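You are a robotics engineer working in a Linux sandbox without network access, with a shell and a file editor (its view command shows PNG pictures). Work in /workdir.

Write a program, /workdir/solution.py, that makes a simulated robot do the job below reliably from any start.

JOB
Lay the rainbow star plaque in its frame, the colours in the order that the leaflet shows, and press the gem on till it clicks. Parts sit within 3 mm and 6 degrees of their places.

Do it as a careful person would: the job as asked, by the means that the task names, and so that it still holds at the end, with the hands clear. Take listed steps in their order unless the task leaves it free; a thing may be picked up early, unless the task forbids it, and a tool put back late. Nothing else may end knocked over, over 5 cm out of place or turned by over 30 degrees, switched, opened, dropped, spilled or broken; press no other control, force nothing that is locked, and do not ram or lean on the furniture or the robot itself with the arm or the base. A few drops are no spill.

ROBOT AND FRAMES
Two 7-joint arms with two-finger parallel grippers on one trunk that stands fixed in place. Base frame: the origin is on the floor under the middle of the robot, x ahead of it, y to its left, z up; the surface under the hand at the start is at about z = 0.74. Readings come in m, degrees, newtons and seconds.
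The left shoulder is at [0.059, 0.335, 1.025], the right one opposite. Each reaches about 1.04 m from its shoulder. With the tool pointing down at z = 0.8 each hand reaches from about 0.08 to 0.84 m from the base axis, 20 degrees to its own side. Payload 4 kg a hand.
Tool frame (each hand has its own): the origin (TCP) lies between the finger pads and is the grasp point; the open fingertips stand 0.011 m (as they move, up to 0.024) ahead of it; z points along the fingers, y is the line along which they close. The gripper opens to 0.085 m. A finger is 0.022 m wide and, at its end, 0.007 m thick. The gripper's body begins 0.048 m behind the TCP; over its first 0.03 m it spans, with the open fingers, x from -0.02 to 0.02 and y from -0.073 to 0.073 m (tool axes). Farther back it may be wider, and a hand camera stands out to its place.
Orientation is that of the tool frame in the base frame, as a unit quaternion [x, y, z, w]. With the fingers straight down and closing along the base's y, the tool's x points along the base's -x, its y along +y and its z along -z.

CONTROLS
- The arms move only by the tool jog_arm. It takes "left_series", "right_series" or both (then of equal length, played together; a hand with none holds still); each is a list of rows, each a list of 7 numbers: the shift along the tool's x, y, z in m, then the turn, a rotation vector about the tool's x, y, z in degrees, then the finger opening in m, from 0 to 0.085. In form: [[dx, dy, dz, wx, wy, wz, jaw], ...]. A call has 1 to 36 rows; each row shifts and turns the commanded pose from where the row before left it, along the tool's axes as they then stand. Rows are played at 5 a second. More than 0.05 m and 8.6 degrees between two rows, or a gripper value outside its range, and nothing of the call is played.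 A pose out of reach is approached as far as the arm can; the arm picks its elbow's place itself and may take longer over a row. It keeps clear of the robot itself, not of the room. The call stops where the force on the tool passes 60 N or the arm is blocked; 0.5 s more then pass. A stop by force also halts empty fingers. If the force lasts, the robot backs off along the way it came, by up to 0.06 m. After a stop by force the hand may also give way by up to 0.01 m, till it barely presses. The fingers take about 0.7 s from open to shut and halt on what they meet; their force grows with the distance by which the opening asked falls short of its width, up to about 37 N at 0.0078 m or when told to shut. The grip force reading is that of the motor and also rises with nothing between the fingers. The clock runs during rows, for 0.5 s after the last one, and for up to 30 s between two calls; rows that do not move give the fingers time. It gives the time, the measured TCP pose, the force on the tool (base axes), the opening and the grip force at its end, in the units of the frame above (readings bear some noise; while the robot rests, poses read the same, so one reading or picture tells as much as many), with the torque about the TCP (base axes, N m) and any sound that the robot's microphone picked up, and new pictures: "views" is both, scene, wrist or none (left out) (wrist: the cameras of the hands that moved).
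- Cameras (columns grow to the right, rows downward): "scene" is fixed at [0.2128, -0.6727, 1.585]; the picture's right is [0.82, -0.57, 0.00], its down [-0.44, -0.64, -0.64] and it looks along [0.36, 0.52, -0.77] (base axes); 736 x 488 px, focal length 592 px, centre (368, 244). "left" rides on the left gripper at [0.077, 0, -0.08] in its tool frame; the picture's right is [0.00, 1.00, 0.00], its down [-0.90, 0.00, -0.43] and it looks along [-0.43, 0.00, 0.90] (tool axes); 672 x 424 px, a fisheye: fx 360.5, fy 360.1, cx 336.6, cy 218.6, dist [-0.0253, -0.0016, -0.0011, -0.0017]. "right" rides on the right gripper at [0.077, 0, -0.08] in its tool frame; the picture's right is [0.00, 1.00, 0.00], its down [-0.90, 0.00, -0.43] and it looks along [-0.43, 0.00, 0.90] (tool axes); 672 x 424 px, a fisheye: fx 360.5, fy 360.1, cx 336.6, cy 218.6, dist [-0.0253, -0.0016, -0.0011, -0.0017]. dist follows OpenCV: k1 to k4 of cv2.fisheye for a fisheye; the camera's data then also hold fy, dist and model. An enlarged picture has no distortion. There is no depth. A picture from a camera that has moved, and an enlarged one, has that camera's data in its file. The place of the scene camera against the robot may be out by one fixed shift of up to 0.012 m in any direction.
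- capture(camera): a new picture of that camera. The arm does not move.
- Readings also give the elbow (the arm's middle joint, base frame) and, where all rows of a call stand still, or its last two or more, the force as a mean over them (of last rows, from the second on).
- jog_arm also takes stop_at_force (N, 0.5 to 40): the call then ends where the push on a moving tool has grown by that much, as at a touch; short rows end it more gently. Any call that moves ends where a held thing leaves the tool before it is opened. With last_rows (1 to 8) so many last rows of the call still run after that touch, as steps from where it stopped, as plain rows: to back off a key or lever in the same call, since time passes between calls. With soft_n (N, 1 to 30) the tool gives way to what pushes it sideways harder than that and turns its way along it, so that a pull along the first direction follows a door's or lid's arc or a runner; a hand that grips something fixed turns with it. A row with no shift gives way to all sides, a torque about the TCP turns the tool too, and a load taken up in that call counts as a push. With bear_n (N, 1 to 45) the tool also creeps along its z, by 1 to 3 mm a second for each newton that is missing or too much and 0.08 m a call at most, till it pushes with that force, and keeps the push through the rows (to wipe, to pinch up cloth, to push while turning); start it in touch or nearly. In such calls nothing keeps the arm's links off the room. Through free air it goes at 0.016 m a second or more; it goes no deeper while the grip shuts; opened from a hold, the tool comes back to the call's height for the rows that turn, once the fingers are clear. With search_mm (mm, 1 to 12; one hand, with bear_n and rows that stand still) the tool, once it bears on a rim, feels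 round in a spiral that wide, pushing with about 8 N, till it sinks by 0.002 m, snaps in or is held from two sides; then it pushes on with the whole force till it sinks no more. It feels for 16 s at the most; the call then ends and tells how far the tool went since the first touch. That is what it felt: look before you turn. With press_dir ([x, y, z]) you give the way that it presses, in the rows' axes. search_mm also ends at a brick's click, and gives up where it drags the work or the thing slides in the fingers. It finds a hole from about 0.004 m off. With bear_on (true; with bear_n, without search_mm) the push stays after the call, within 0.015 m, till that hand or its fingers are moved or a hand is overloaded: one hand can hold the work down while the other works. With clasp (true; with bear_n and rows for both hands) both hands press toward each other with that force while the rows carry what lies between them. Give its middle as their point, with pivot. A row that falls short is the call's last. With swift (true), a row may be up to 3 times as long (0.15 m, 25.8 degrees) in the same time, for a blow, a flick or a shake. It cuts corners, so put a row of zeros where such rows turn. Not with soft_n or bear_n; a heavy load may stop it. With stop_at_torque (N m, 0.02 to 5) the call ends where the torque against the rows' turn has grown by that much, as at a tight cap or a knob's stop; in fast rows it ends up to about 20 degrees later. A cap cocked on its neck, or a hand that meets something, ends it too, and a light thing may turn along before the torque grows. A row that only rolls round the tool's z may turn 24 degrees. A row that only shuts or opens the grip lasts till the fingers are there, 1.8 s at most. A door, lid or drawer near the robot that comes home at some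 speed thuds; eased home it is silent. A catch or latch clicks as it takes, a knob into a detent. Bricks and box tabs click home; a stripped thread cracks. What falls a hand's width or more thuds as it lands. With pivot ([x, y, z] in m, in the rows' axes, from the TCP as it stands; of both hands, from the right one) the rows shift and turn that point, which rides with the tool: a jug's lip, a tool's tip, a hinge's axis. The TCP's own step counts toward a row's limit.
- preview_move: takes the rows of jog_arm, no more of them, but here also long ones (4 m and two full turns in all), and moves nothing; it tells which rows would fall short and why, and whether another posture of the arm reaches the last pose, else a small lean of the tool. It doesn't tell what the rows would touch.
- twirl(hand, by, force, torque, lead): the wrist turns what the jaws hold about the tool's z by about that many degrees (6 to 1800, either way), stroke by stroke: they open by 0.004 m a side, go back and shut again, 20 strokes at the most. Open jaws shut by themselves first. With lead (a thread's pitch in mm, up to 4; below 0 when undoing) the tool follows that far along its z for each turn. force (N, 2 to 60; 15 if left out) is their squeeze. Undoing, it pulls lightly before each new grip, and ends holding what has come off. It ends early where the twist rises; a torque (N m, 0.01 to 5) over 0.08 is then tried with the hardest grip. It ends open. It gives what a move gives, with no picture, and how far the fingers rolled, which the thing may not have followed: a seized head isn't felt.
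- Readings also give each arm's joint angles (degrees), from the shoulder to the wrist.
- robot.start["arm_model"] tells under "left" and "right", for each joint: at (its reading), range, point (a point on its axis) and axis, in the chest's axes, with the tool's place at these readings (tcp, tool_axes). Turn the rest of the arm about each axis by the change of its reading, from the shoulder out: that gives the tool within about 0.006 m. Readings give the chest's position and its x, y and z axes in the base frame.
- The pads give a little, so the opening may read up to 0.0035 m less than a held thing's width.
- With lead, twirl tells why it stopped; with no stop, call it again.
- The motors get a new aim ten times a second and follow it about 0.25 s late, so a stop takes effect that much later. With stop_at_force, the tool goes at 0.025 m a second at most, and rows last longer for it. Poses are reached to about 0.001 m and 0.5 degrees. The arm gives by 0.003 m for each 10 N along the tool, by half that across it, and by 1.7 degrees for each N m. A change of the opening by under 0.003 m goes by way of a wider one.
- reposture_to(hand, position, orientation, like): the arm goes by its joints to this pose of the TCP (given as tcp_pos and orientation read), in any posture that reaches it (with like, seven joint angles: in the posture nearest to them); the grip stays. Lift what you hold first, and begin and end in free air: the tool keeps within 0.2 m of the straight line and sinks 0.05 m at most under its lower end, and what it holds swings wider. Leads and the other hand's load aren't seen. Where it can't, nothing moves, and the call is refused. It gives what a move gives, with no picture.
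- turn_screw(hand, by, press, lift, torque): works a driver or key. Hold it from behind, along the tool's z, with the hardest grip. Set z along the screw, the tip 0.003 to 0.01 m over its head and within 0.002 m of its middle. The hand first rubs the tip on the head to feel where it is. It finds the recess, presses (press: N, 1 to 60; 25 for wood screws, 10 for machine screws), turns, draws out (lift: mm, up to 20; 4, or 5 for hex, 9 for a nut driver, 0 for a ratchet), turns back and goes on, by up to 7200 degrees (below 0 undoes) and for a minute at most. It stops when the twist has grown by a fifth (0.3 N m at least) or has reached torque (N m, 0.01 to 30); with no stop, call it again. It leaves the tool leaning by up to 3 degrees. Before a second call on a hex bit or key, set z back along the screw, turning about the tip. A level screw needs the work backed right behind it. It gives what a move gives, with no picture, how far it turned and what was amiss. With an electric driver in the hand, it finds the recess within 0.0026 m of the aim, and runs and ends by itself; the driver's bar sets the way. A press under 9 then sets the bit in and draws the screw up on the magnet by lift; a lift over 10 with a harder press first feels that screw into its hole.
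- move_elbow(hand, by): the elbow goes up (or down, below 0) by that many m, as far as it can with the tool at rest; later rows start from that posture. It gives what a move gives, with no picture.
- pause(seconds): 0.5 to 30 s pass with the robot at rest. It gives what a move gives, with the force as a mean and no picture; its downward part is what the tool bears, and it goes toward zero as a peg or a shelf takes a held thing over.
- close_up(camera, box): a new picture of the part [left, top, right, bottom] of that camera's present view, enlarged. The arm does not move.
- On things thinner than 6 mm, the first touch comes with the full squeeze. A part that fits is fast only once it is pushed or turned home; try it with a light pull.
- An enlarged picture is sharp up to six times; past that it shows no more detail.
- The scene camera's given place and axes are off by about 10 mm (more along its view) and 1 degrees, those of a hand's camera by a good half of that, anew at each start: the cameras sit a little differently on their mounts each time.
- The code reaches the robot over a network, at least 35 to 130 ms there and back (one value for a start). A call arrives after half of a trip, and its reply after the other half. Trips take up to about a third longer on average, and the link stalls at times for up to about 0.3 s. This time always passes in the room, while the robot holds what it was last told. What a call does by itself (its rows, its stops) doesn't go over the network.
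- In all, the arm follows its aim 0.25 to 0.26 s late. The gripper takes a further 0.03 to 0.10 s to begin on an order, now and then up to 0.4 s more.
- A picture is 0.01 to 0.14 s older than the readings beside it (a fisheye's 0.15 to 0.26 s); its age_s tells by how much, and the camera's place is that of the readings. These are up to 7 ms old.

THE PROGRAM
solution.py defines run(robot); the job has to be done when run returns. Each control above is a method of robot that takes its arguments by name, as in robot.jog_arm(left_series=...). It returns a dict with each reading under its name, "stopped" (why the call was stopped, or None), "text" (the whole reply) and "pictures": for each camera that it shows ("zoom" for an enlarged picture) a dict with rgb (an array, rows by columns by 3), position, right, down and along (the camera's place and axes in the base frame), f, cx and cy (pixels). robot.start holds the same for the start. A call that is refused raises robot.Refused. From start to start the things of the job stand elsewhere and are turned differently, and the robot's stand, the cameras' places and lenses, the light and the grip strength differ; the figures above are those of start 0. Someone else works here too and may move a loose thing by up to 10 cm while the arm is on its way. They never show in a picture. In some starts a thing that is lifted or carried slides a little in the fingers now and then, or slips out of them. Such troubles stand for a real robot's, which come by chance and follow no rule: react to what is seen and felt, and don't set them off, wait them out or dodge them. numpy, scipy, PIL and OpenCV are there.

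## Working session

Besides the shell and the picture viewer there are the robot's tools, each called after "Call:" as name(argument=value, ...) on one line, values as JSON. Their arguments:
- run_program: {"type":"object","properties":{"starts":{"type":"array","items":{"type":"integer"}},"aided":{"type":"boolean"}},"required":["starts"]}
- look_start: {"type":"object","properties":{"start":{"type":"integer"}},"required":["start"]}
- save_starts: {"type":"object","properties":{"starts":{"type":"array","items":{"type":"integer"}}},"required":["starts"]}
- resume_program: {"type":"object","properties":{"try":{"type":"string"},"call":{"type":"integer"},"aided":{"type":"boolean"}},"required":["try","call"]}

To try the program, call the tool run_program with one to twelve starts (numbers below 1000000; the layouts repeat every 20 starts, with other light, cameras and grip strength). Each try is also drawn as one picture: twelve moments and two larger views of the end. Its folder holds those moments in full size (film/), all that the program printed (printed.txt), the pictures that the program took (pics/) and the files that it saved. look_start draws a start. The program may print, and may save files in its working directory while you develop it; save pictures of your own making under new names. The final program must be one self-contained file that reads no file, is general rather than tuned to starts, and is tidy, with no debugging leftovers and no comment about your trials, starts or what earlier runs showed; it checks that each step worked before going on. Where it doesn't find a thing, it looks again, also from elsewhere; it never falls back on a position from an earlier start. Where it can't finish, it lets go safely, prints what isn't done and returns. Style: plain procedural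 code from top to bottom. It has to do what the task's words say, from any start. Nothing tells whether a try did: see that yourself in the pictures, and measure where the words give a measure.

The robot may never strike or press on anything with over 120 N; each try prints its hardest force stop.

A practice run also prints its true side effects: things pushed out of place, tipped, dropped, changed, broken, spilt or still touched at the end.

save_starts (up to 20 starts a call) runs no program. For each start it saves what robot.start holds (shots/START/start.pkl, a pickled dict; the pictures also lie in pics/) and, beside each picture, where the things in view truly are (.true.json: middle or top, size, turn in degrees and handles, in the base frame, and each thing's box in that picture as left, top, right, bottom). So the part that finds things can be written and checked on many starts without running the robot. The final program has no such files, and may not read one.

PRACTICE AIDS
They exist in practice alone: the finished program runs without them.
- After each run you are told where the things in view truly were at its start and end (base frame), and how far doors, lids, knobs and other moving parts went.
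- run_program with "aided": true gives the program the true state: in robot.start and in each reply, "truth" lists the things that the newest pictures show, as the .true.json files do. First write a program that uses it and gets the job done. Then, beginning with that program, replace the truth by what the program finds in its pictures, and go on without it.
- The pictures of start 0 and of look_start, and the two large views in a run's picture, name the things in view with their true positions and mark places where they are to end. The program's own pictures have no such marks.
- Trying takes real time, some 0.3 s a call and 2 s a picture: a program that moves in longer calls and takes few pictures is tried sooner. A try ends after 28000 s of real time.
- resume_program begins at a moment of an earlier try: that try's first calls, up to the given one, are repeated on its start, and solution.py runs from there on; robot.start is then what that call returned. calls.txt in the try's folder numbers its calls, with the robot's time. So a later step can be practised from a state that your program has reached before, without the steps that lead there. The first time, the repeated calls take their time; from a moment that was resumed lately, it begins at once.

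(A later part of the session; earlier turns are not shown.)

View /tmp/m206.png

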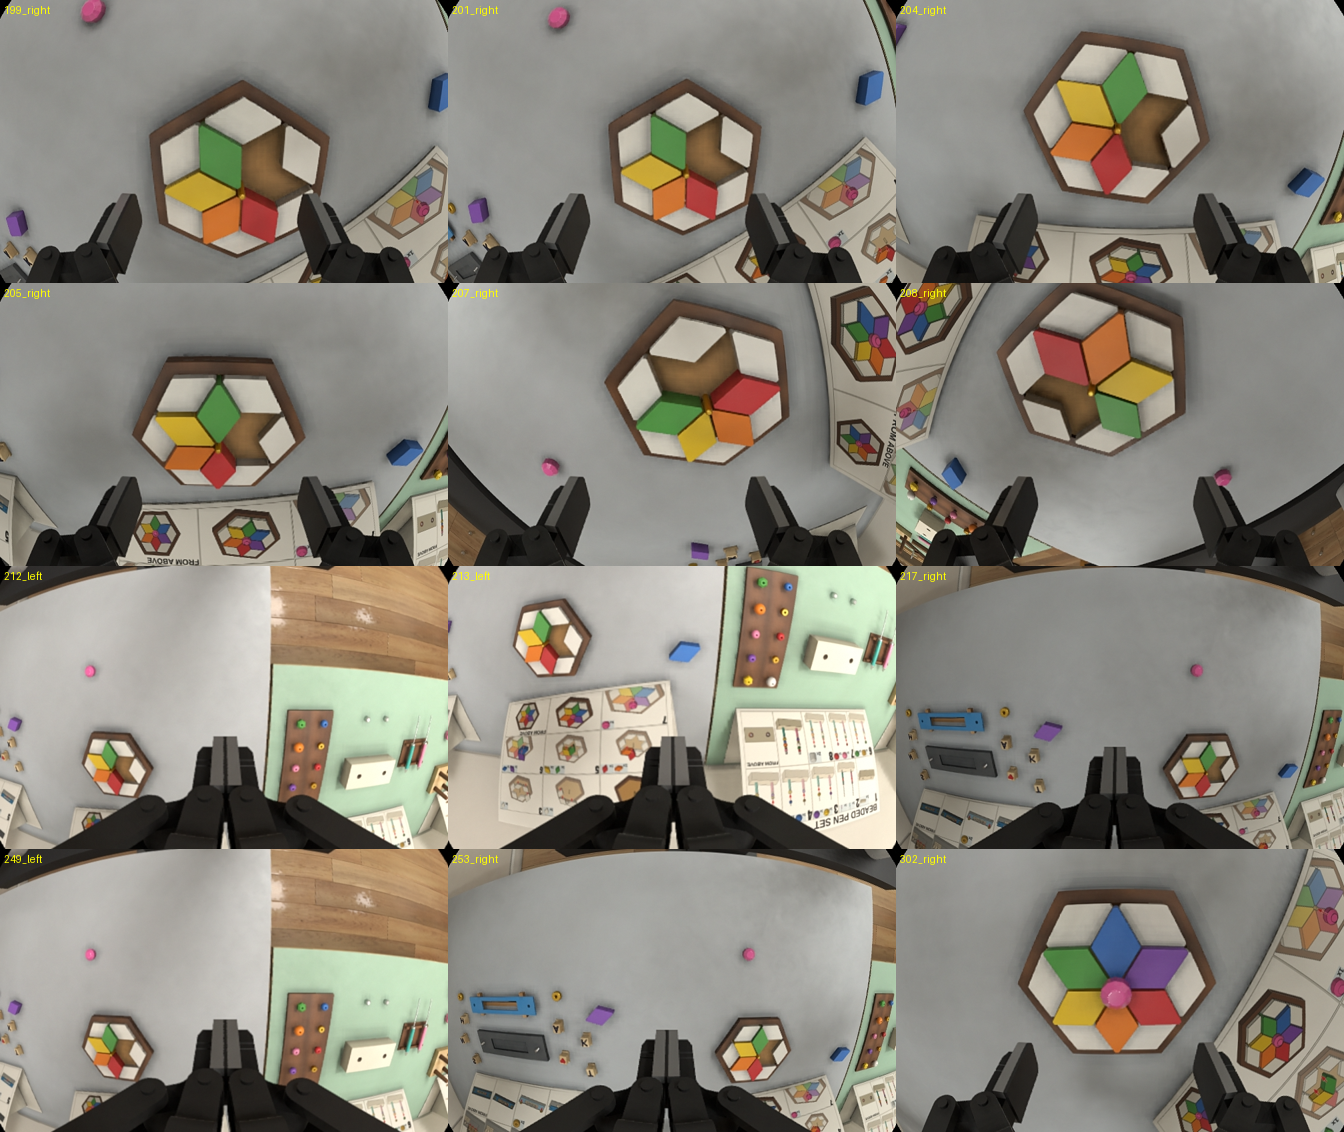

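```bash
cd /workdir && grep -n "^def " solution.py | tr '\n' ';' | sed 's/def //g'; echo; ls dev src; cat build.sh
```

```text
65:turn(axis, angle):;69:heading(angle):;73:bearing(vector):;77:wrap(angle, period=360.0):;81:polygon(apothem, sides):;86:solid(*rings):;92:shape_of(kind):;101:placed(points, place):;106:posed(kind, middle, axes):;111:slant(kind, upward):;116:within(frame, place):;121:relative(frame, place):;125:gap(a, b):;131:picture_axes(picture):;136:make_arm(hand, start):;146:make_view(arm, picture):;153:camera_pose(view):;160:project(view, points):;171:cast_on(view, points, z):;177:colours_at(view, points):;183:map_grid(step, z):;188:fill(layer, corners, step, value=1):;194:masked(view, bodies, level):;203:disc(radius):;207:balance_white(view):;215:colour_masks(rgb):;228:plan_view(view, z):;236:edge_samples(view, corners, spacing):;252:find_edges(view, corners, reach):;283:misfit(edges, corners):;289:fit_bodies(views, bodies_at, guess, spread, reaches):;313:fit_flat(view, shape, place, reaches, spread=(0.005, 0.005, 8, 0.015)):;325:find_frame(view):;345:match_blob(view, kind, blob, level):;365:blobs_in(mask, least, most):;372:stands_out(view, place):;381:lightness(rgb, masks):;389:find_parts(view, frame, leaflets):;418:covered_by(view, bodies):;426:stray_evidence(view, kind, known, frame):;440:fit_loose(views, kind, middle, axes):;451:fit_stray(views, evidence, kind, spot):;486:find_leaflets(view, frame):;507:leaflet_axes(leaflet):;515:printed(view, leaflets, place):;525:read_colours(view, leaflet):;547:tool_axes(pose):;551:moved(pose, shift):;555:raised(pose, height):;561:swing_of(arm, pose):;566:with_swing(arm, position, swing, tilt=0.0, roll=0.0):;570:unwound(arm, pose):;574:wrist_of(pose):;578:stretch(arm, pose):;582:reachable(arm, pose, slack=0):;587:fingertip(width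):;593:hand_points(narrow, wide, slack=0.0):;607:clearance(heights, points, pose):;614:stamp(heights, corners, margin):;626:table_bodies(job, kind=None, without=None):;632:seated_bodies(job, frame, kind=None):;638:height_map(job, without=None):;651:measured(arm):;657:opening(arm):;661:path(arm, goals, pace=0.04):;675:resume_from_reading(arm):;681:series(arm, poses):;691:can_follow(job, arm, *goals):;697:play(job, arm, poses, jaw=None, look=False, **options):;729:move(job, arm, *goals, jaw=None, look=False, pace=0.04):;737:set_jaw(job, arm, jaw):;741:feel(job, arm, *goals, pace=0.0015):;747:travel(job, arm, goal, jaw=None, look=False):;773:rest_pose(arm):;777:straighten(job, arm):;785:park(job):;796:survey_pose(arm, x, y, tilt):;801:survey(job, spots):;809:same_side_first(job, place):;814:locate_frame(job, views):;823:seek_frame(job):;832:note_parts(job, found):;839:forget(job, part):;843:map_scenery(job, views):;868:lay_out_slots(job, views):;882:viewpoint(job, arm, target, swing, tilt):;895:look_at(job, arm, target, angles):;906:fit_mount(job, arm, sightings):;933:calibrate(job, arm):;945:get_bearings(job):;963:fit_frame(job, view, guess):;980:track_frame(job, view):;994:grip_pose(arm, grip, place, flip):;1002:list_grips(kind):;1014:strain(job, arm, pose):;1021:can_hover(arm, pose):;1025:list_puts(job, slot):;1036:plan_move(job, part, slot):;1050:closing_lines(kind):;1059:list_pinches(kind, middle, axes, skews):;1097:plan_lift(job, kind, middle, axes, without=None):;1120:held_corners(load, slip=np.zeros(6)):;1126:pose_for(arm, place, yaw):;1135:check_load(arm):;1141:hoist(job, arm):;1148:grasp(job, plan, kind, middle, axes):;1168:middle_and_axes(part):;1172:pick_up(job, part, slot):;1196:let_go(job, arm, push=None):;1207:plan_rest(job, arm, taken):;1232:put_aside(job, arm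):;1251:measure_load(arm):;1277:shifted(slot, outward, sideways=0.0):;1282:line_up(job, arm, place, yaw):;1300:lower_tile(job, arm, slot, yaw):;1321:insert_tile(job, arm, slot, yaw):;1333:press_gem(job, arm, slot, yaw):;1355:seat(job, slot, place):;1367:inspect(job, view, slot):;1378:bodies_of(job, kind):;1382:stray_spots(job, view, kind):;1390:nearest_arm(job, spot):;1394:rescue(job, kind, spot):;1425:view_frame(job):;1438:take_out_stray(job, view):;1445:tidy_frame(job):;1455:pin_pose(job, arm):;1462:slide_frame(job, shift):;1481:too_far(job, slot):;1487:draw_frame_near(job):;1495:choose_part(job, kind):;1512:lay_flat(job, kind):;1521:free_hand(job):;1540:fill_slot(job, slot):;1559:empty_slots(job):;1563:run(robot):;
dev:
base.py
colstat.py
data.py
dump7.py
explore1.py
explore2.py
explore3.py
explore4.py
explore5.py
h.py
load2.pkl
metro.py
mont.py
ortho.py
solution_022.py
src_v1
strays.py
sumlog.py
t1.py
t2.py
t3.py
t4.py
t5.py
t6.py
t7.py
t_audit.py
t_cal.py
t_far.py
t_fg.py
t_fs.py
t_fs2.py
t_load.py
t_load2.py
t_load3.py
t_load4.py
t_or.py
t_pitch.py
t_pl.py
t_slots.py
t_survey.py
t_sw.py
t_tf.py
t_tf2.py
t_w.py
t_x.py
tilemeas.py
views.py

src:
a_head.py
b_vision.py
c_motion.py
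d_survey.py
e_plan.py
f_handle.py
g_run.py
z_dev.py
#!/bin/bash
# ./build.sh [final] ; env DROP='dict(...)' RESUME=runs/x/stateNNNN.z
cd /workdir
if [ "$1" = final ]; then cat src/[a-y]_*.py | grep -v '#D$' > solution.py; else cat src/[a-z]_*.py > solution.py
echo "DROP = ${DROP:-None}" >> solution.py; echo "SHOVE = ${SHOVE:-None}" >> solution.py; echo "UNTIL = ${UNTIL:-None}" >> solution.py
if [ -n "$RESUME" ]; then echo "RESUME = '$(base64 -w0 $RESUME)'; RESUME_CALL = int('$(basename $RESUME .z | cut -c6-)')" >> solution.py; else echo "RESUME = None" >> solution.py; fi
fi
python3 -m pyflakes solution.py 2>/dev/null; python3 -c "import solution"
```

```bash
cd /workdir && sed -n 1,470p solution.py
```

```text
"""Lay the rainbow star plaque in its frame and press the gem on.

The hand cameras survey the table, read the leaflet and are calibrated on the frame.
Each part is then picked up, measured in the fingers, lowered by touch and checked.
A part that slips or sits wrongly is located from three sides, set down flat and laid again.
Lengths are in metres, angles in degrees.
"""
import contextlib
import functools
import itertools
import re
from types import SimpleNamespace

import cv2
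import numpy as np
from scipy.ndimage import gaussian_filter1d, map_coordinates
from scipy.optimize import differential_evolution, least_squares
from scipy.spatial import ConvexHull
from scipy.spatial.transform import Rotation

SIDE = {"left": 1, "right": -1}

TABLE = 0.740
FLOOR = TABLE + 0.010
RIM = TABLE + 0.015
PIN_TOP = TABLE + 0.038
FRAME_OUTER, FRAME_INNER = 0.0814, 0.0696
STAR_RADIUS, WHITE_RADIUS = 0.03464, 0.0605
TILE_WIDTH, GEM_WIDTH, PIN_WIDTH = 0.0341, 0.0255, 0.006
TILE = np.array([[0.0306, -0.0016], [0.0306, 0.0016], [0, 0.0192],
                 [-0.0306, 0.0016], [-0.0306, -0.0016], [0, -0.0192]])
LEAFLET_LEAN, LEAFLET_HEIGHT, LEAFLET_DEPTH = 27.0, 0.27, 0.20

HUES = {"red": (0, 12), "orange": (26, 11), "yellow": (55, 16), "green": (115, 30),
        "blue": (215, 25), "purple": (275, 25), "pink": (330, 14)}
RAINBOW = [colour for colour in HUES if colour != "pink"]
HEIGHT = {"white": 0.013, "pink": 0.016, **dict.fromkeys(RAINBOW, 0.021)}

MAP_ORIGIN, MAP_SIZE = np.array([0.15, -0.70]), np.array([0.96, 1.40])
PLAN_STEP, MAP_STEP = 0.002, 0.001

WRIST_TO_TCP = 0.309
REACH = (0.30, 0.718)
TRUNK_ROOM = 0.29
SWING = (2.0, 338.0)
POSTURE = [-20, 25, -50, 82, 18, 85, 145]
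CARRY = TABLE + 0.046
HOVER = 0.07
FRAME_STEP, FRAME_NEAR = 0.022, 0.66
PICK_GAP, LET_GO_GAP = 0.014, 0.007
MOST_MISHAPS, MOST_TRIES = 45, 12
MOST_DROP = {"white": 0.0028, "pink": 0.0, **dict.fromkeys(RAINBOW, 0.0105)}
LEANS = list(itertools.product(range(-48, 25, 4), range(-45, 46, 15)))
NUDGES = [(0, 0), (0, 0), (-0.5, 0), (0, 0.7), (0, -0.7), (0.7, 0), (-0.5, 1.2), (-0.5, -1.2)]
SURVEY_SPOTS = [(0.42, 0.22, -10), (0.56, 0.22, 12)]
SEARCH_SPOTS = [(0.56, 0.05, 10), (0.58, 0.38, 12), (0.40, 0.02, -10), (0.40, 0.40, -10)]


class Mishap(Exception):
    """A step that didn't work and has to be begun again."""


# ---------------------------------------------------------------- geometry

def turn(axis, angle):
    return Rotation.from_euler(axis, angle, degrees=True).as_matrix()


def heading(angle):
    return np.array([np.cos(np.radians(angle)), np.sin(np.radians(angle)), 0.0])


def bearing(vector):
    return np.degrees(np.arctan2(vector[1], vector[0]))


def wrap(angle, period=360.0):
    return (angle + period / 2) % period - period / 2


def polygon(apothem, sides):
    angles = (np.arange(sides) + 0.5) * 360 / sides
    return np.array([heading(a)[:2] for a in angles]) * apothem / np.cos(np.pi / sides)


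def solid(*rings):
    """Corners of a body made of (outline, height) rings, the top ring first."""
    return np.array([[[x, y, z] for x, y in outline] for outline, z in rings])


@functools.lru_cache(maxsize=None)
def shape_of(kind):
    """Corners of a thing, about the middle of its underside."""
    if kind == "frame":
        return solid((polygon(FRAME_OUTER, 6), RIM - TABLE), (polygon(FRAME_OUTER, 6), 0))
    if kind == "pink":
        return solid((polygon(0.0069, 16), HEIGHT[kind]), (polygon(0.012, 16), 0.0102), (polygon(0.0116, 16), 0))
    return solid((TILE, HEIGHT[kind]), (TILE, 0))


def placed(points, place):
    """Points of a flat-lying thing in the base frame; a place is x, y, z of its underside and its turn."""
    return points @ turn("z", place[3]).T + place[:3]


def posed(kind, middle, axes):
    """Corners of a part that is turned any way about its middle."""
    return (shape_of(kind) - [0, 0, HEIGHT[kind] / 2]) @ axes.T + middle


def slant(kind, upward):
    """How far a part is from lying flat, given the upward share of its own z. A tile may lie on either face."""
    return np.degrees(np.arccos(np.clip(upward if kind == "pink" else abs(upward), -1, 1)))


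def within(frame, place):
    """A place given in the frame's own axes, in the base frame."""
    return np.r_[placed(place[:3], frame), frame[3] + place[3]]


def relative(frame, place):
    return np.r_[(place[:3] - frame[:3]) @ turn("z", frame[3]), place[3] - frame[3]]


def gap(a, b):
    return float(np.hypot(a[0] - b[0], a[1] - b[1]))


# ---------------------------------------------------------------- pictures

def picture_axes(picture):
    axes = np.array([picture["right"], picture["down"], picture["along"]], float).T
    return Rotation.from_matrix(axes).as_matrix()


def make_arm(hand, start):
    picture = start["pictures"][hand]
    tool = Rotation.from_quat(start[hand + "_orientation"]).as_matrix()
    return SimpleNamespace(
        hand=hand, shoulder=np.array(start["chest position"]) + start["arm_model"][hand]["point"][1],
        camera_place=(np.array(picture["position"]) - start[hand + "_tcp_pos"]) @ tool,
        camera_axes=tool.T @ picture_axes(picture), lens=picture, mount=np.zeros(6), cast=np.ones(3),
        pose=None, aim=None, jaw=start[hand + "_gripper_width"], load=None, reading=start, view=None)


def make_view(arm, picture):
    """A picture with the pose of the tool that took it."""
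    return SimpleNamespace(arm=arm, picture=picture, tcp=np.array(arm.reading[arm.hand + "_tcp_pos"]),
                           tool=picture_axes(picture) @ arm.camera_axes.T,
                           rgb=picture["rgb"].astype(np.float32) / 255, hidden=np.zeros(picture["rgb"].shape[:2]))


def camera_pose(view):
    arm = view.arm
    axes = view.tool @ arm.camera_axes
    return (view.tcp + view.tool @ arm.camera_place + axes @ arm.mount[:3],
            axes @ Rotation.from_rotvec(arm.mount[3:]).as_matrix())


def project(view, points):
    origin, axes = camera_pose(view)
    rays, lens = (points - origin) @ axes, view.picture
    if "dist" not in lens:
        return rays[..., :2] / np.maximum(rays[..., 2:], 1e-6) * lens["f"] + [lens["cx"], lens["cy"]]
    across = np.hypot(rays[..., 0], rays[..., 1]) + 1e-9
    angle = np.minimum(np.arctan2(across, rays[..., 2]), 1.3)
    bent = angle * np.polyval([*lens["dist"][::-1], 1.0], angle ** 2)
    return rays[..., :2] * (bent / across)[..., None] * [lens["f"], lens["fy"]] + [lens["cx"], lens["cy"]]


def cast_on(view, points, z):
    """Where the lines of sight through points meet the level z."""
    origin = camera_pose(view)[0]
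    return (origin + (points - origin) * (z - origin[2]) / (points[..., 2:] - origin[2]))[..., :2]


def colours_at(view, points):
    """White-balanced colours at a grid of points; black where the picture doesn't show them."""
    pixels = project(view, points).astype(np.float32)
    return cv2.remap(view.rgb / view.arm.cast.astype(np.float32), pixels[..., 0], pixels[..., 1], cv2.INTER_LINEAR)


def map_grid(step, z):
    x, y = (origin + step * np.arange(round(size / step)) for origin, size in zip(MAP_ORIGIN, MAP_SIZE))
    return np.stack(np.broadcast_arrays(x[:, None], y[None, :], z), -1)


def fill(layer, corners, step, value=1):
    """Paint the convex hull of corners into a layer whose first cell lies at zero."""
    hull = cv2.convexHull(np.round(corners[:, 1::-1] / step * 16).astype(np.int32))
    return cv2.fillConvexPoly(layer, hull, value, shift=4)


def masked(view, bodies, level):
    """A copy of a view, marked where the bodies hide what lies at this level."""
    hidden = np.zeros(view.hidden.shape, np.uint8)
    for corners in bodies:
        if corners[..., 2].max() > level + 0.002:
            fill(hidden, project(view, np.maximum(corners.reshape(-1, 3), [-np.inf, -np.inf, level]))[:, ::-1], 1)
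    return SimpleNamespace(**{**vars(view), "hidden": cv2.dilate(hidden, disc(2))})


def disc(radius):
    return cv2.getStructuringElement(cv2.MORPH_ELLIPSE, (2 * radius + 1, 2 * radius + 1))


def balance_white(view):
    """Take the camera's colour cast from the table, which is grey and fills most of the view."""
    view.arm.cast = np.ones(3)
    colours = colours_at(view, map_grid(0.01, TABLE)[10:60, 40:100]).reshape(-1, 3)
    colours = colours[colours.min(1) > 0.2]
    view.arm.cast = np.median(colours / colours.mean(1, keepdims=True), 0)


def colour_masks(rgb):
    hue, saturation, value = cv2.split(cv2.cvtColor(rgb, cv2.COLOR_RGB2HSV))
    strong = (saturation > 0.27) & (value > 0.12)
    masks = {colour: strong & (abs(wrap(hue - middle)) < spread) for colour, (middle, spread) in HUES.items()}
    masks["brown"] = (saturation > 0.2) & (abs(hue - 22) < 18)
    masks["wood"] = masks["brown"] & ((hue > 29) | (saturation < 0.5))
    masks["pale"] = (saturation < 0.2) & (value > 0.25)
    masks["grey"] = (saturation < 0.1) & (value > 0.25)
    masks["dark"] = value < 0.25
    masks["strong"] = (saturation > 0.32) & (value > 0.12)
    return masks


def plan_view(view, z):
    """The picture redrawn as seen from straight above, with its colour masks."""
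    rgb = colours_at(view, map_grid(PLAN_STEP, z))
    return rgb, colour_masks(rgb)


# ---------------------------------------------------------------- fitting edges

def edge_samples(view, corners, spacing):
    """Weights that give points, and directions, along the visible edges of a convex body."""
    flat, middles = corners.reshape(-1, 3), corners.mean(1)
    rings = np.arange(len(flat)).reshape(corners.shape[:2])
    loops = [rings[0] if (camera_pose(view)[0] - middles[0]) @ (middles[0] - middles[-1]) > 0 else rings[-1],
             cv2.convexHull(project(view, flat).astype(np.float32), returnPoints=False)[:, 0]]
    pairs = {tuple(sorted(pair)) for loop in loops for pair in zip(loop, np.roll(loop, 1))}
    unit, points, along = np.eye(len(flat)), [], []
    for a, b in sorted(pairs):
        count = max(1, int(np.linalg.norm(flat[a] - flat[b]) / spacing))
        for share in (np.arange(count) + 1) / (count + 1):
            points.append(unit[a] + share * (unit[b] - unit[a]))
            along.append(unit[b] - unit[a])
    return np.array(points), np.array(along)


def find_edges(view, corners, reach):
    """Search across each visible edge of a body, up to reach, for the sharpest change of colour."""
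    flat = corners.reshape(-1, 3)
    weights, along = edge_samples(view, corners, np.ptp(flat[:, :2], axis=0).max() / 24)
    points = weights @ flat
    pixels = project(view, points)
    tangents = project(view, points + 0.01 * along @ flat) - pixels
    tangents /= np.linalg.norm(tangents, axis=1, keepdims=True)
    normals = tangents[:, ::-1] * [1, -1]
    scale = view.picture["f"] / np.linalg.norm(points.mean(0) - camera_pose(view)[0])
    blur = max(0.6, 0.0002 * scale)
    step, span = blur / 2, max(reach * scale, 1.5)
    offsets = np.arange(-span - 3 * blur, span + 3 * blur, step)
    grid = (pixels[:, None, None] + offsets[:, None, None] * normals[:, None, None]
            + np.linspace(-2, 2, 5)[:, None] * blur * tangents[:, None, None])
    profile = np.stack([map_coordinates(view.rgb[..., c], [grid[..., 1], grid[..., 0]], order=1).mean(2)
                        for c in range(3)], -1)
    change = np.linalg.norm(gaussian_filter1d(profile, 2, axis=1, order=1), axis=2) * 5
    peak = (change[:, 1:-1] > change[:, :-2]) & (change[:, 1:-1] >= change[:, 2:]) & (abs(offsets[1:-1]) <= span)
    best = np.argmax(change[:, 1:-1] * peak * (1 - 0.5 * (offsets[1:-1] / span) ** 2).clip(0), 1) + 1
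    before, top, after = (change[np.arange(len(best)), best + k] for k in (-1, 0, 1))
    shift = offsets[best] + step * 0.5 * (before - after) / np.minimum(before - 2 * top + after, -1e-9)
    size = np.array(view.rgb.shape[1::-1]) - 1
    in_sight = map_coordinates(view.hidden, pixels.T[::-1], order=0) == 0
    pixels = pixels + np.where(peak.any(1), shift, 0)[:, None] * normals
    seen = in_sight & (map_coordinates(view.hidden, pixels.T[::-1], order=0) == 0)
    seen &= peak.any(1) & (top > 0.012) & ((grid > 0) & (grid < size)).all((1, 2, 3))
    return SimpleNamespace(view=view, weights=weights[seen], normals=normals[seen], pixels=pixels[seen], scale=scale,
                           sought=max(in_sight.sum(), len(seen) / 3))


def misfit(edges, corners):
    """How far, in millimetres, the found edge points lie off a body's edges."""
    pixels = project(edges.view, edges.weights @ corners.reshape(-1, 3))
    return ((pixels - edges.pixels) * edges.normals).sum(1) / edges.scale * 1000


def fit_bodies(views, bodies_at, guess, spread, reaches):
    """Adjust the numbers that place some bodies, one for each view, till their edges lie on those in the pictures.

    Returns them, with the share of the edges that were seen where they belong."""
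    guess, spread = np.array(guess, float), np.array(spread, float)

    def offsets(trial):
        bodies = bodies_at(guess + trial * spread)
        return np.concatenate([misfit(edges, corners) for edges, corners in zip(found, bodies)]) / blur

    def errors(trial):
        off = offsets(trial)
        return np.r_[np.sign(off) * np.sqrt(np.log1p(off ** 2)), trial]

    change = np.zeros(len(guess))
    for reach in reaches:
        found = [find_edges(view, corners, reach) for view, corners in zip(views, bodies_at(guess + change * spread))]
        if sum(len(edges.pixels) for edges in found) < 8:
            return guess, 0.0
        blur = max(0.2, 250 * reach, 400 / found[0].scale)
        change = least_squares(errors, change, method="lm", max_nfev=25 * len(guess)).x
    return guess + change * spread, float((abs(offsets(change)) < 2).sum() / sum(edges.sought for edges in found))


def fit_flat(view, shape, place, reaches, spread=(0.005, 0.005, 8, 0.015)):
    """Fit a thing that lies flat at a known height; blur may make it look a little larger or smaller."""

    def bodies(numbers):
        return [placed(shape * [numbers[3], numbers[3], 1], np.insert(numbers[:3], 2, place[2]))]

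    found, share = fit_bodies([view], bodies, np.r_[np.delete(place, 2), 1.0], spread, reaches)
    return np.insert(found[:3], 2, place[2]), share


# ---------------------------------------------------------------- finding things

def find_frame(view):
    """Where the frame seems to be, from its brown rim, or None. A camera's error shows as an error in height."""
    brown = plan_view(view, RIM)[1]["brown"].astype(np.float32)
    origin, matches = camera_pose(view)[0], []
    for scale, angle in itertools.product((0.92, 0.96, 1.0, 1.04, 1.08), range(-30, 30, 6)):
        bands = [fill(np.zeros((121, 121), np.float32),
                      polygon(apothem * scale, 6) @ turn("z", angle)[:2, :2].T + 60 * PLAN_STEP, PLAN_STEP)
                 for apothem in (FRAME_INNER + 0.002, FRAME_OUTER, FRAME_OUTER + 0.002, FRAME_OUTER + 0.014)]
        rim, outside = bands[1] - bands[0], bands[3] - bands[2]
        score = cv2.filter2D(brown, -1, rim / rim.sum() - outside / outside.sum(), borderType=cv2.BORDER_CONSTANT)
        cell = np.unravel_index(score.argmax(), score.shape)
        middle = origin + (np.r_[MAP_ORIGIN + np.array(cell) * PLAN_STEP, RIM] - origin) / scale
        matches.append((score[cell], np.r_[middle - [0, 0, RIM - TABLE], angle]))
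    fits = [fit_bodies([view], lambda place: [placed(shape_of("frame"), place)], guess, [0.005, 0.005, 0.008, 8],
                       (0.006, 0.004, 0.002, 0.001))
            for score, guess in sorted(matches, key=lambda match: match[0])[-3:] if score > 0.45]
    place, share = max(fits, key=lambda fit: fit[1], default=(None, 0))
    return place if share > 0.45 else None


def match_blob(view, kind, blob, level):
    """The place of a part on the table whose outline fits a blob of the plan view best, and how well."""
    shape = shape_of(kind)[0] if kind == "white" else shape_of(kind).reshape(-1, 3)
    cells = np.argwhere(blob)
    middle = np.r_[MAP_ORIGIN + cells.mean(0) * PLAN_STEP, level]
    centre = cast_on(view, middle, TABLE + shape[:, 2].mean())
    low, high = cells.min(0), cells.max(0) + 1
    patch = blob[low[0]:high[0], low[1]:high[1]].astype(np.float32)
    best = (None, -1.0)
    for angle in [0] if kind == "pink" else range(0, 180, 6):
        outline = cast_on(view, placed(shape, np.r_[centre, TABLE, angle]), level) - middle[:2]
        inside = fill(np.zeros((61, 61), np.float32), outline * 0.95 + 30 * PLAN_STEP, PLAN_STEP)
        ring = cv2.dilate(inside, disc(3)) - cv2.dilate(inside, disc(1))
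        score = cv2.filter2D(patch, -1, inside / inside.sum() - 0.7 * ring / ring.sum(), borderType=cv2.BORDER_CONSTANT)
        cell = np.unravel_index(score.argmax(), score.shape)
        if score[cell] > best[1]:
            best = (np.r_[centre + (low + cell - cells.mean(0)) * PLAN_STEP, TABLE, angle], score[cell])
    return best


def blobs_in(mask, least, most):
    mask = cv2.morphologyEx(mask.astype(np.uint8), cv2.MORPH_OPEN, disc(2))
    count, labels, stats, _ = cv2.connectedComponentsWithStats(mask)
    return [(labels == label).astype(np.uint8) for label in range(1, count)
            if least < stats[label, cv2.CC_STAT_AREA] < most]


def stands_out(view, place):
    """The share of a white tile's top edge along which it is clearly lighter than what lies beyond."""
    top = shape_of("white")[0]
    outline = np.concatenate([np.linspace(a, b, 8)[1:-1] for a, b in zip(top[[1, 2, 4, 5]], top[[2, 3, 5, 0]])])
    outlines = np.array([outline * [size, size, 1] for size in (0.85, 1.15)])
    inside, outside = colours_at(view, placed(outlines, place)).min(2)
    return (inside > 1.12 * outside).mean()


def lightness(rgb, masks):
    """How light each cell of a plan view is, and how light the bare table is round it."""
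    light = cv2.GaussianBlur(rgb.min(2), (0, 0), 0.7)
    usual = np.median(light[masks["grey"]]) if masks["grey"].any() else 1.0
    table = np.where(masks["pale"] & (light > 0.6 * usual), light, usual)
    return light, cv2.medianBlur((table.clip(0, 1) * 255).astype(np.uint8), 51) / 255


def find_parts(view, frame, leaflets):
    """The tiles and the gem that lie flat on the table, each with a score for how well it was seen."""
    level = TABLE + 0.011
    rgb, masks = plan_view(view, level)
    light, table = lightness(rgb, masks)
    darkest = np.maximum(cv2.morphologyEx(light, cv2.MORPH_OPEN, disc(13)), 0.15)
    limits = (1.14 * darkest, 1.3 * darkest, 1.5 * darkest, 1.12 * table, 1.3 * table)
    layers = [("white", masks["pale"] & (light > limit)) for limit in limits]
    layers += [(colour, masks[colour]) for colour in RAINBOW]
    layers.append(("pink", cv2.morphologyEx(masks["pink"].astype(np.uint8), cv2.MORPH_CLOSE, disc(5))))
    parts = []
    for kind, mask in layers:
        for blob in blobs_in(mask, 70 if kind == "pink" else 200, 1500):
            place, overlap = match_blob(view, kind, blob, level)
            ring = cv2.dilate(blob, disc(7)) > cv2.dilate(blob, disc(3))
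            if (overlap < 0.55 or (masks["strong"] | masks["dark"])[ring].mean() > 0.65
                    or gap(place, frame) < FRAME_OUTER + 0.02 or printed(view, leaflets, place)
                    or any(gap(place, part.place) < 0.02 for part in parts)
                    or kind == "white" and stands_out(view, place) < 0.55):
                continue
            place, share = fit_flat(view, shape_of(kind), place, (0.003, 0.002, 0.001))
            if kind == "white":
                share *= stands_out(view, place)
            if overlap * share > 0.47:
                distance = np.linalg.norm(place[:3] - camera_pose(view)[0])
                parts.append(SimpleNamespace(kind=kind, place=place, score=overlap * share / distance))
    return parts


def covered_by(view, bodies):
    """The cells of a plan view at the rim's level in which the camera sees one of the bodies."""
    layer = np.zeros(np.round(MAP_SIZE / PLAN_STEP).astype(int), np.uint8)
    for corners in bodies:
        fill(layer, cast_on(view, corners.reshape(-1, 3), RIM) - MAP_ORIGIN, PLAN_STEP)
    return layer


def stray_evidence(view, kind, known, frame):
    """A plan view that is positive where a kind's colour shows outside the known bodies, negative where it doesn't."""
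    rgb, masks = plan_view(view, RIM)
    if kind == "white":
        light, table = lightness(rgb, masks)
        on_frame = cv2.erode(covered_by(view, [placed(shape_of("frame"), frame)]), disc(1)) > 0
        own = masks["pale"] & (light > np.where(on_frame, 0.55, 1.12) * table)
        against = np.where(masks["pale"], -0.4, -1)
    else:
        own, against = masks[kind] & ~masks["wood"], -1
    hidden = masks["dark"] | own & (cv2.dilate(covered_by(view, known), disc(1)) > 0)
    return np.where(hidden, 0, np.where(own, 1, against)).astype(np.float32)


def fit_loose(views, kind, middle, axes):
    """Fit a part that may be turned any way. Returns its middle, its axes and the share of its edges seen."""

    def turned(numbers):
        return Rotation.from_rotvec(numbers[3:], degrees=True).as_matrix() @ axes

    numbers, share = fit_bodies(views, lambda numbers: [posed(kind, numbers[:3], turned(numbers))] * len(views),
                                np.r_[middle, 0, 0, 0], [0.004] * 3 + [12] * 3, (0.004, 0.003, 0.002, 0.001, 0.001))
    return numbers[:3], turned(numbers), share


def fit_stray(views, evidence, kind, spot):
    """The middle and axes of a part that lies anyhow near a spot, and the share of its edges that were seen."""
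    low = np.round((spot[:2] - MAP_ORIGIN) / PLAN_STEP).astype(int)
    patches = [np.pad(layer, 45)[low[0]:low[0] + 90, low[1]:low[1] + 90].copy() for layer in evidence]
    corner, origins = MAP_ORIGIN + (low - 45) * PLAN_STEP, [camera_pose(view)[0] for view in views]

    def mismatch(middle, axes, rings=None):
        corners = posed(kind, middle, axes)
        cost, corners = 1e5 * max(0.0, TABLE - corners[..., 2].min()), corners[:rings].reshape(-1, 3)
        for origin, patch in zip(origins, patches):
            outline = origin + (corners - origin) * (RIM - origin[2]) / (corners[:, 2:] - origin[2])
            cost -= np.vdot(fill(np.zeros_like(patch), outline[:, :2] - corner, PLAN_STEP), patch)
        return cost

    def unpacked(numbers):
        return numbers[:3], Rotation.from_euler("XYZ", numbers[3:], degrees=True).as_matrix()

    def search(seed, lean, rings=None):
        bounds = [*(spot[:2, None] + [-0.025, 0.025]), (TABLE + 0.005, TABLE + 0.05), *[(-lean, lean)] * 2, (-100, 100)]
        return unpacked(differential_evolution(lambda numbers: mismatch(*unpacked(numbers), rings), bounds, seed=seed,
```

```bash
cd /workdir && sed -n 470,484p solution.py; echo ...; sed -n 795,992p solution.py
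```

```text
        return unpacked(differential_evolution(lambda numbers: mismatch(*unpacked(numbers), rings), bounds, seed=seed,
                                               popsize=10, maxiter=70, tol=0.003, polish=False).x)

    starts = [search(0, 45), search(1, 100), search(2, 100)]
    if kind == "white":
        # While it lies nearly flat, only its upper face looks white.
        starts += [search(3, 45, rings=1), search(4, 45, rings=1)]
    if kind == "pink":
        # The gem's outline tells little of how it leans.
        leans = [(0, 0), (0, 180), *itertools.product(range(0, 360, 30), (30, 60, 90, 120, 150))]
        starts += [(starts[0][0], turn("z", side) @ turn("y", lean)) for side, lean in leans]
    fits = [fit_loose(views, kind, *start) for start in starts]
    middle, axes, share = max(fits, key=lambda fit: fit[2] - mismatch(*fit[:2]) / 3000)
    return middle, axes * [1, -1, -1] if kind != "pink" and axes[2, 2] < 0 else axes, share

...

def survey_pose(arm, x, y, tilt):
    pose = np.array([x, y * SIDE[arm.hand], 1.11, 0, 0, 0])
    return with_swing(arm, pose[:3], max(swing_of(arm, pose), 5.0), tilt)


def survey(job, spots):
    views = []
    for arm, spot in itertools.product(job.arms, spots):
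        travel(job, arm, survey_pose(arm, *spot), jaw=0.0, look=True)
        views.append(arm.view)
    return views


def same_side_first(job, place):
    """A newly found place of the frame, turned so that its six sides count as they did before."""
    return np.r_[place[:2], TABLE, job.frame[3] + wrap(place[3] - job.frame[3], 60)]


def locate_frame(job, views):
    for view in views:
        place = find_frame(view)
        if place is not None and not printed(view, job.leaflets, place):
            job.frame = same_side_first(job, place)
            return True
    return False


def seek_frame(job):
    for spot in SURVEY_SPOTS[::-1] + SEARCH_SPOTS:
        for arm in sorted(job.arms, key=lambda arm: arm is not job.busy):
            travel(job, arm, survey_pose(arm, *spot), jaw=0.0, look=True)
            if locate_frame(job, [arm.view]):
                return
    raise Mishap("the frame is nowhere to be seen")


def note_parts(job, found):
    """Let newly seen parts replace what was known of them; the best sighting of each counts."""
    for part in sorted(found, key=lambda part: part.score):
        job.parts = [old for old in job.parts
                     if gap(old.place, part.place) > 0.022 and (old.kind != part.kind or old.kind == "white")] + [part]


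def forget(job, part):
    job.parts = [other for other in job.parts if other is not part]


def map_scenery(job, views):
    """Note the leaflets, the parts, the bare table and whatever else stands about."""
    job.leaflets = [leaflet for view in views for leaflet in find_leaflets(view, job.frame)]
    job.parts = []
    note_parts(job, [part for view in views for part in find_parts(view, job.frame, job.leaflets)])
    masks = [plan_view(view, TABLE + 0.008)[1] for view in views]
    clutter = np.all([mask["strong"] | mask["dark"] for mask in masks], 0).astype(np.uint8)
    bare = np.any([mask["grey"] for mask in masks], 0).astype(np.uint8)
    for kind, place in [("frame", job.frame)] + [(part.kind, part.place) for part in job.parts]:
        outline = (placed(shape_of(kind)[-1], place)[:, None, :2] + polygon(0.02, 8)).reshape(-1, 2) - MAP_ORIGIN
        fill(clutter, outline, PLAN_STEP, 0)
        fill(bare, outline, PLAN_STEP, 1)
    clutter = cv2.dilate(cv2.morphologyEx(clutter, cv2.MORPH_OPEN, disc(2)), disc(2))
    grid = map_grid(MAP_STEP, TABLE)
    job.bare, clutter = (cv2.resize(layer, grid.shape[1::-1], interpolation=cv2.INTER_NEAREST)
                         for layer in (bare, clutter))
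    job.scenery = TABLE + 0.03 * clutter
    for leaflet in job.leaflets:
        along, away, _, width = leaflet_axes(leaflet)
        across, depth = (grid - leaflet[0]) @ along, (grid - leaflet[0]) @ away + 0.006
        rise = np.clip(depth / np.tan(np.radians(LEAFLET_LEAN)), 0, LEAFLET_HEIGHT)
        under = (abs(across - width / 2) < width / 2 + 0.008) & (depth < LEAFLET_DEPTH)
        job.scenery = np.maximum(job.scenery, TABLE + rise * under)


def lay_out_slots(job, views):
    """Read the leaflet and list the places to fill, in the order of its steps."""
    readings = [read_colours(view, leaflet) for view in views for leaflet in find_leaflets(view, job.frame)]
    evenness, colours = max(readings, default=(0, None))
    if evenness < 0.65:
        return False
    corners = [("white", WHITE_RADIUS, FLOOR, 30 - 60 * k, 90) for k in range(6)]
    star = [(colour, STAR_RADIUS, FLOOR, -60 * k, 0) for k, colour in enumerate(colours)]
    job.slots = [SimpleNamespace(kind=kind, angle=angle, actual=None, tries=0,
                                 place=np.r_[heading(angle)[:2] * radius, z - TABLE, angle + twist])
                 for kind, radius, z, angle, twist in corners + star + [("pink", 0, FLOOR + HEIGHT["red"], 0, 0)]]
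    return True


def viewpoint(job, arm, target, swing, tilt):
    """A free pose from which the hand camera looks at the target, as near that swing and tilt as may be."""
    heights, points = height_map(job), hand_points(0.085, 0.085)
    inward = -heading(bearing(target - arm.shoulder))
    choices = itertools.product((0, 0.025, 0.05, 0.075), range(-24, 25, 6))
    for back, lean in sorted(choices, key=lambda choice: choice[0] / 0.003 + abs(choice[1] - tilt)):
        pose = with_swing(arm, target, swing, lean)
        pose[:3] += back * inward - tool_axes(pose) @ (arm.camera_place + arm.camera_axes @ [0, -0.02, 0.22])
        if reachable(arm, pose) and strain(job, arm, pose) < 3 and clearance(heights, points, pose) > 0.02:
            return pose
    return None


def look_at(job, arm, target, angles):
    """Views of a target from those of the given swings and tilts that can be had."""
    views = []
    for swing, tilt in angles:
        pose = viewpoint(job, arm, target, swing, tilt)
        if pose is not None:
            travel(job, arm, pose, jaw=0.085, look=True)
            views.append(arm.view)
    return views


def fit_mount(job, arm, sightings):
    """Fit the camera's mounting and the frame's place to several views of it. True if they all agree."""
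    shape = shape_of("frame")
    middle = np.median([place[:2] for _, place in sightings], 0)
    angle = job.frame[3] + wrap(sightings[0][1][3] - job.frame[3], 60)
    edges = [find_edges(view, placed(shape, np.r_[place[:3], angle + wrap(place[3] - angle, 60)]), 0.0015)
             for view, place in sightings]

    def errors(numbers):
        arm.mount = numbers[3:] / 1000
        corners = placed(shape, np.r_[numbers[:2] / 1000, TABLE, numbers[2]])
        return np.concatenate([misfit(seen, corners) for seen in edges] + [numbers[3:] / 30])

    numbers = np.r_[middle * 1000, angle, arm.mount * 1000]
    for tolerance in (3.0, 0.8, 0.4, 0.4):
        numbers = least_squares(errors, numbers, loss="cauchy", f_scale=tolerance).x
        arm.mount, frame = numbers[3:] / 1000, np.r_[numbers[:2] / 1000, TABLE, numbers[2]]
        if tolerance < 1:
            edges = [find_edges(view, placed(shape, frame), 0.0015) for view, _ in sightings]
    shares = [(abs(misfit(seen, placed(shape, frame))) < 0.5).sum() / seen.sought for seen in edges]
    if sum(share > 0.7 for share in shares) < 4:
        arm.mount = np.zeros(6)
        return False
    job.frame = frame
    return True


def calibrate(job, arm):
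    """Find how the hand camera really sits, from views of the frame all round."""
    for extra in (0, 20, 40):
        angles = np.array([(20, 22), (40, 0), (100, 0), (180, -12), (250, 0)]) + [extra, 0]
        sightings = [(view, find_frame(view)) for view in look_at(job, arm, np.r_[job.frame[:2], RIM], angles)]
        sightings = [(view, place) for view, place in sightings if place is not None]
        if len(sightings) >= 4 and fit_mount(job, arm, sightings):
            return
        seek_frame(job)
    raise Mishap(f"the {arm.hand} hand's camera can't be calibrated")


def get_bearings(job):
    """Survey the table, calibrate the hand cameras and read the leaflet."""
    for arm in job.arms:
        if arm.pose is None:
            straighten(job, arm)
    views = survey(job, SURVEY_SPOTS)
    for view in views[::len(SURVEY_SPOTS)]:
        balance_white(view)
    if not locate_frame(job, views[::-1]):
        seek_frame(job)
    map_scenery(job, views)
    for arm in job.arms[::-1]:
        calibrate(job, arm)
    map_scenery(job, views)
    if not (lay_out_slots(job, views) or any(lay_out_slots(job, survey(job, [spot])) for spot in SEARCH_SPOTS)):
        raise Mishap("the leaflet can't be read")


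def fit_frame(job, view, guess):
    """Fit the frame, first together with the tiles in it, since they may hide much of its rim."""

    def bodies(numbers):
        place = np.insert(numbers, 2, TABLE)
        return [placed(shape_of("frame"), place)] + [corners[:1] for corners in seated_bodies(job, place)]

    held = [held_corners(view.arm.load) @ view.tool.T + view.tcp] if view.arm.load else []
    numbers = np.delete(guess, 2)
    for reaches in ((0.005, 0.003), (0.002,)):
        hiding = held + seated_bodies(job, np.insert(numbers, 2, TABLE))
        views = [masked(view, hiding, corners[0, 0, 2]) for corners in bodies(numbers)]
        numbers = fit_bodies(views, bodies, numbers, [0.005, 0.005, 8], reaches)[0]
    place = np.insert(numbers, 2, TABLE)
    return fit_flat(views[0], shape_of("frame"), place, (0.001, 0.001), (0.0004, 0.0004, 1, 0.003))


def track_frame(job, view):
    """Bring the frame's place up to date from a near view. False if it can't be made out there."""
    place, share = fit_frame(job, view, job.frame)
    found = find_frame(view) if share < 0.8 else None
    if found is not None:
        refit = fit_frame(job, view, same_side_first(job, found))
        place, share = refit if refit[1] > share + 0.05 else (place, share)
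    if share > 0.45:
        job.frame = place
    return share > 0.45


# ---------------------------------------------------------------- planning a grasp
```

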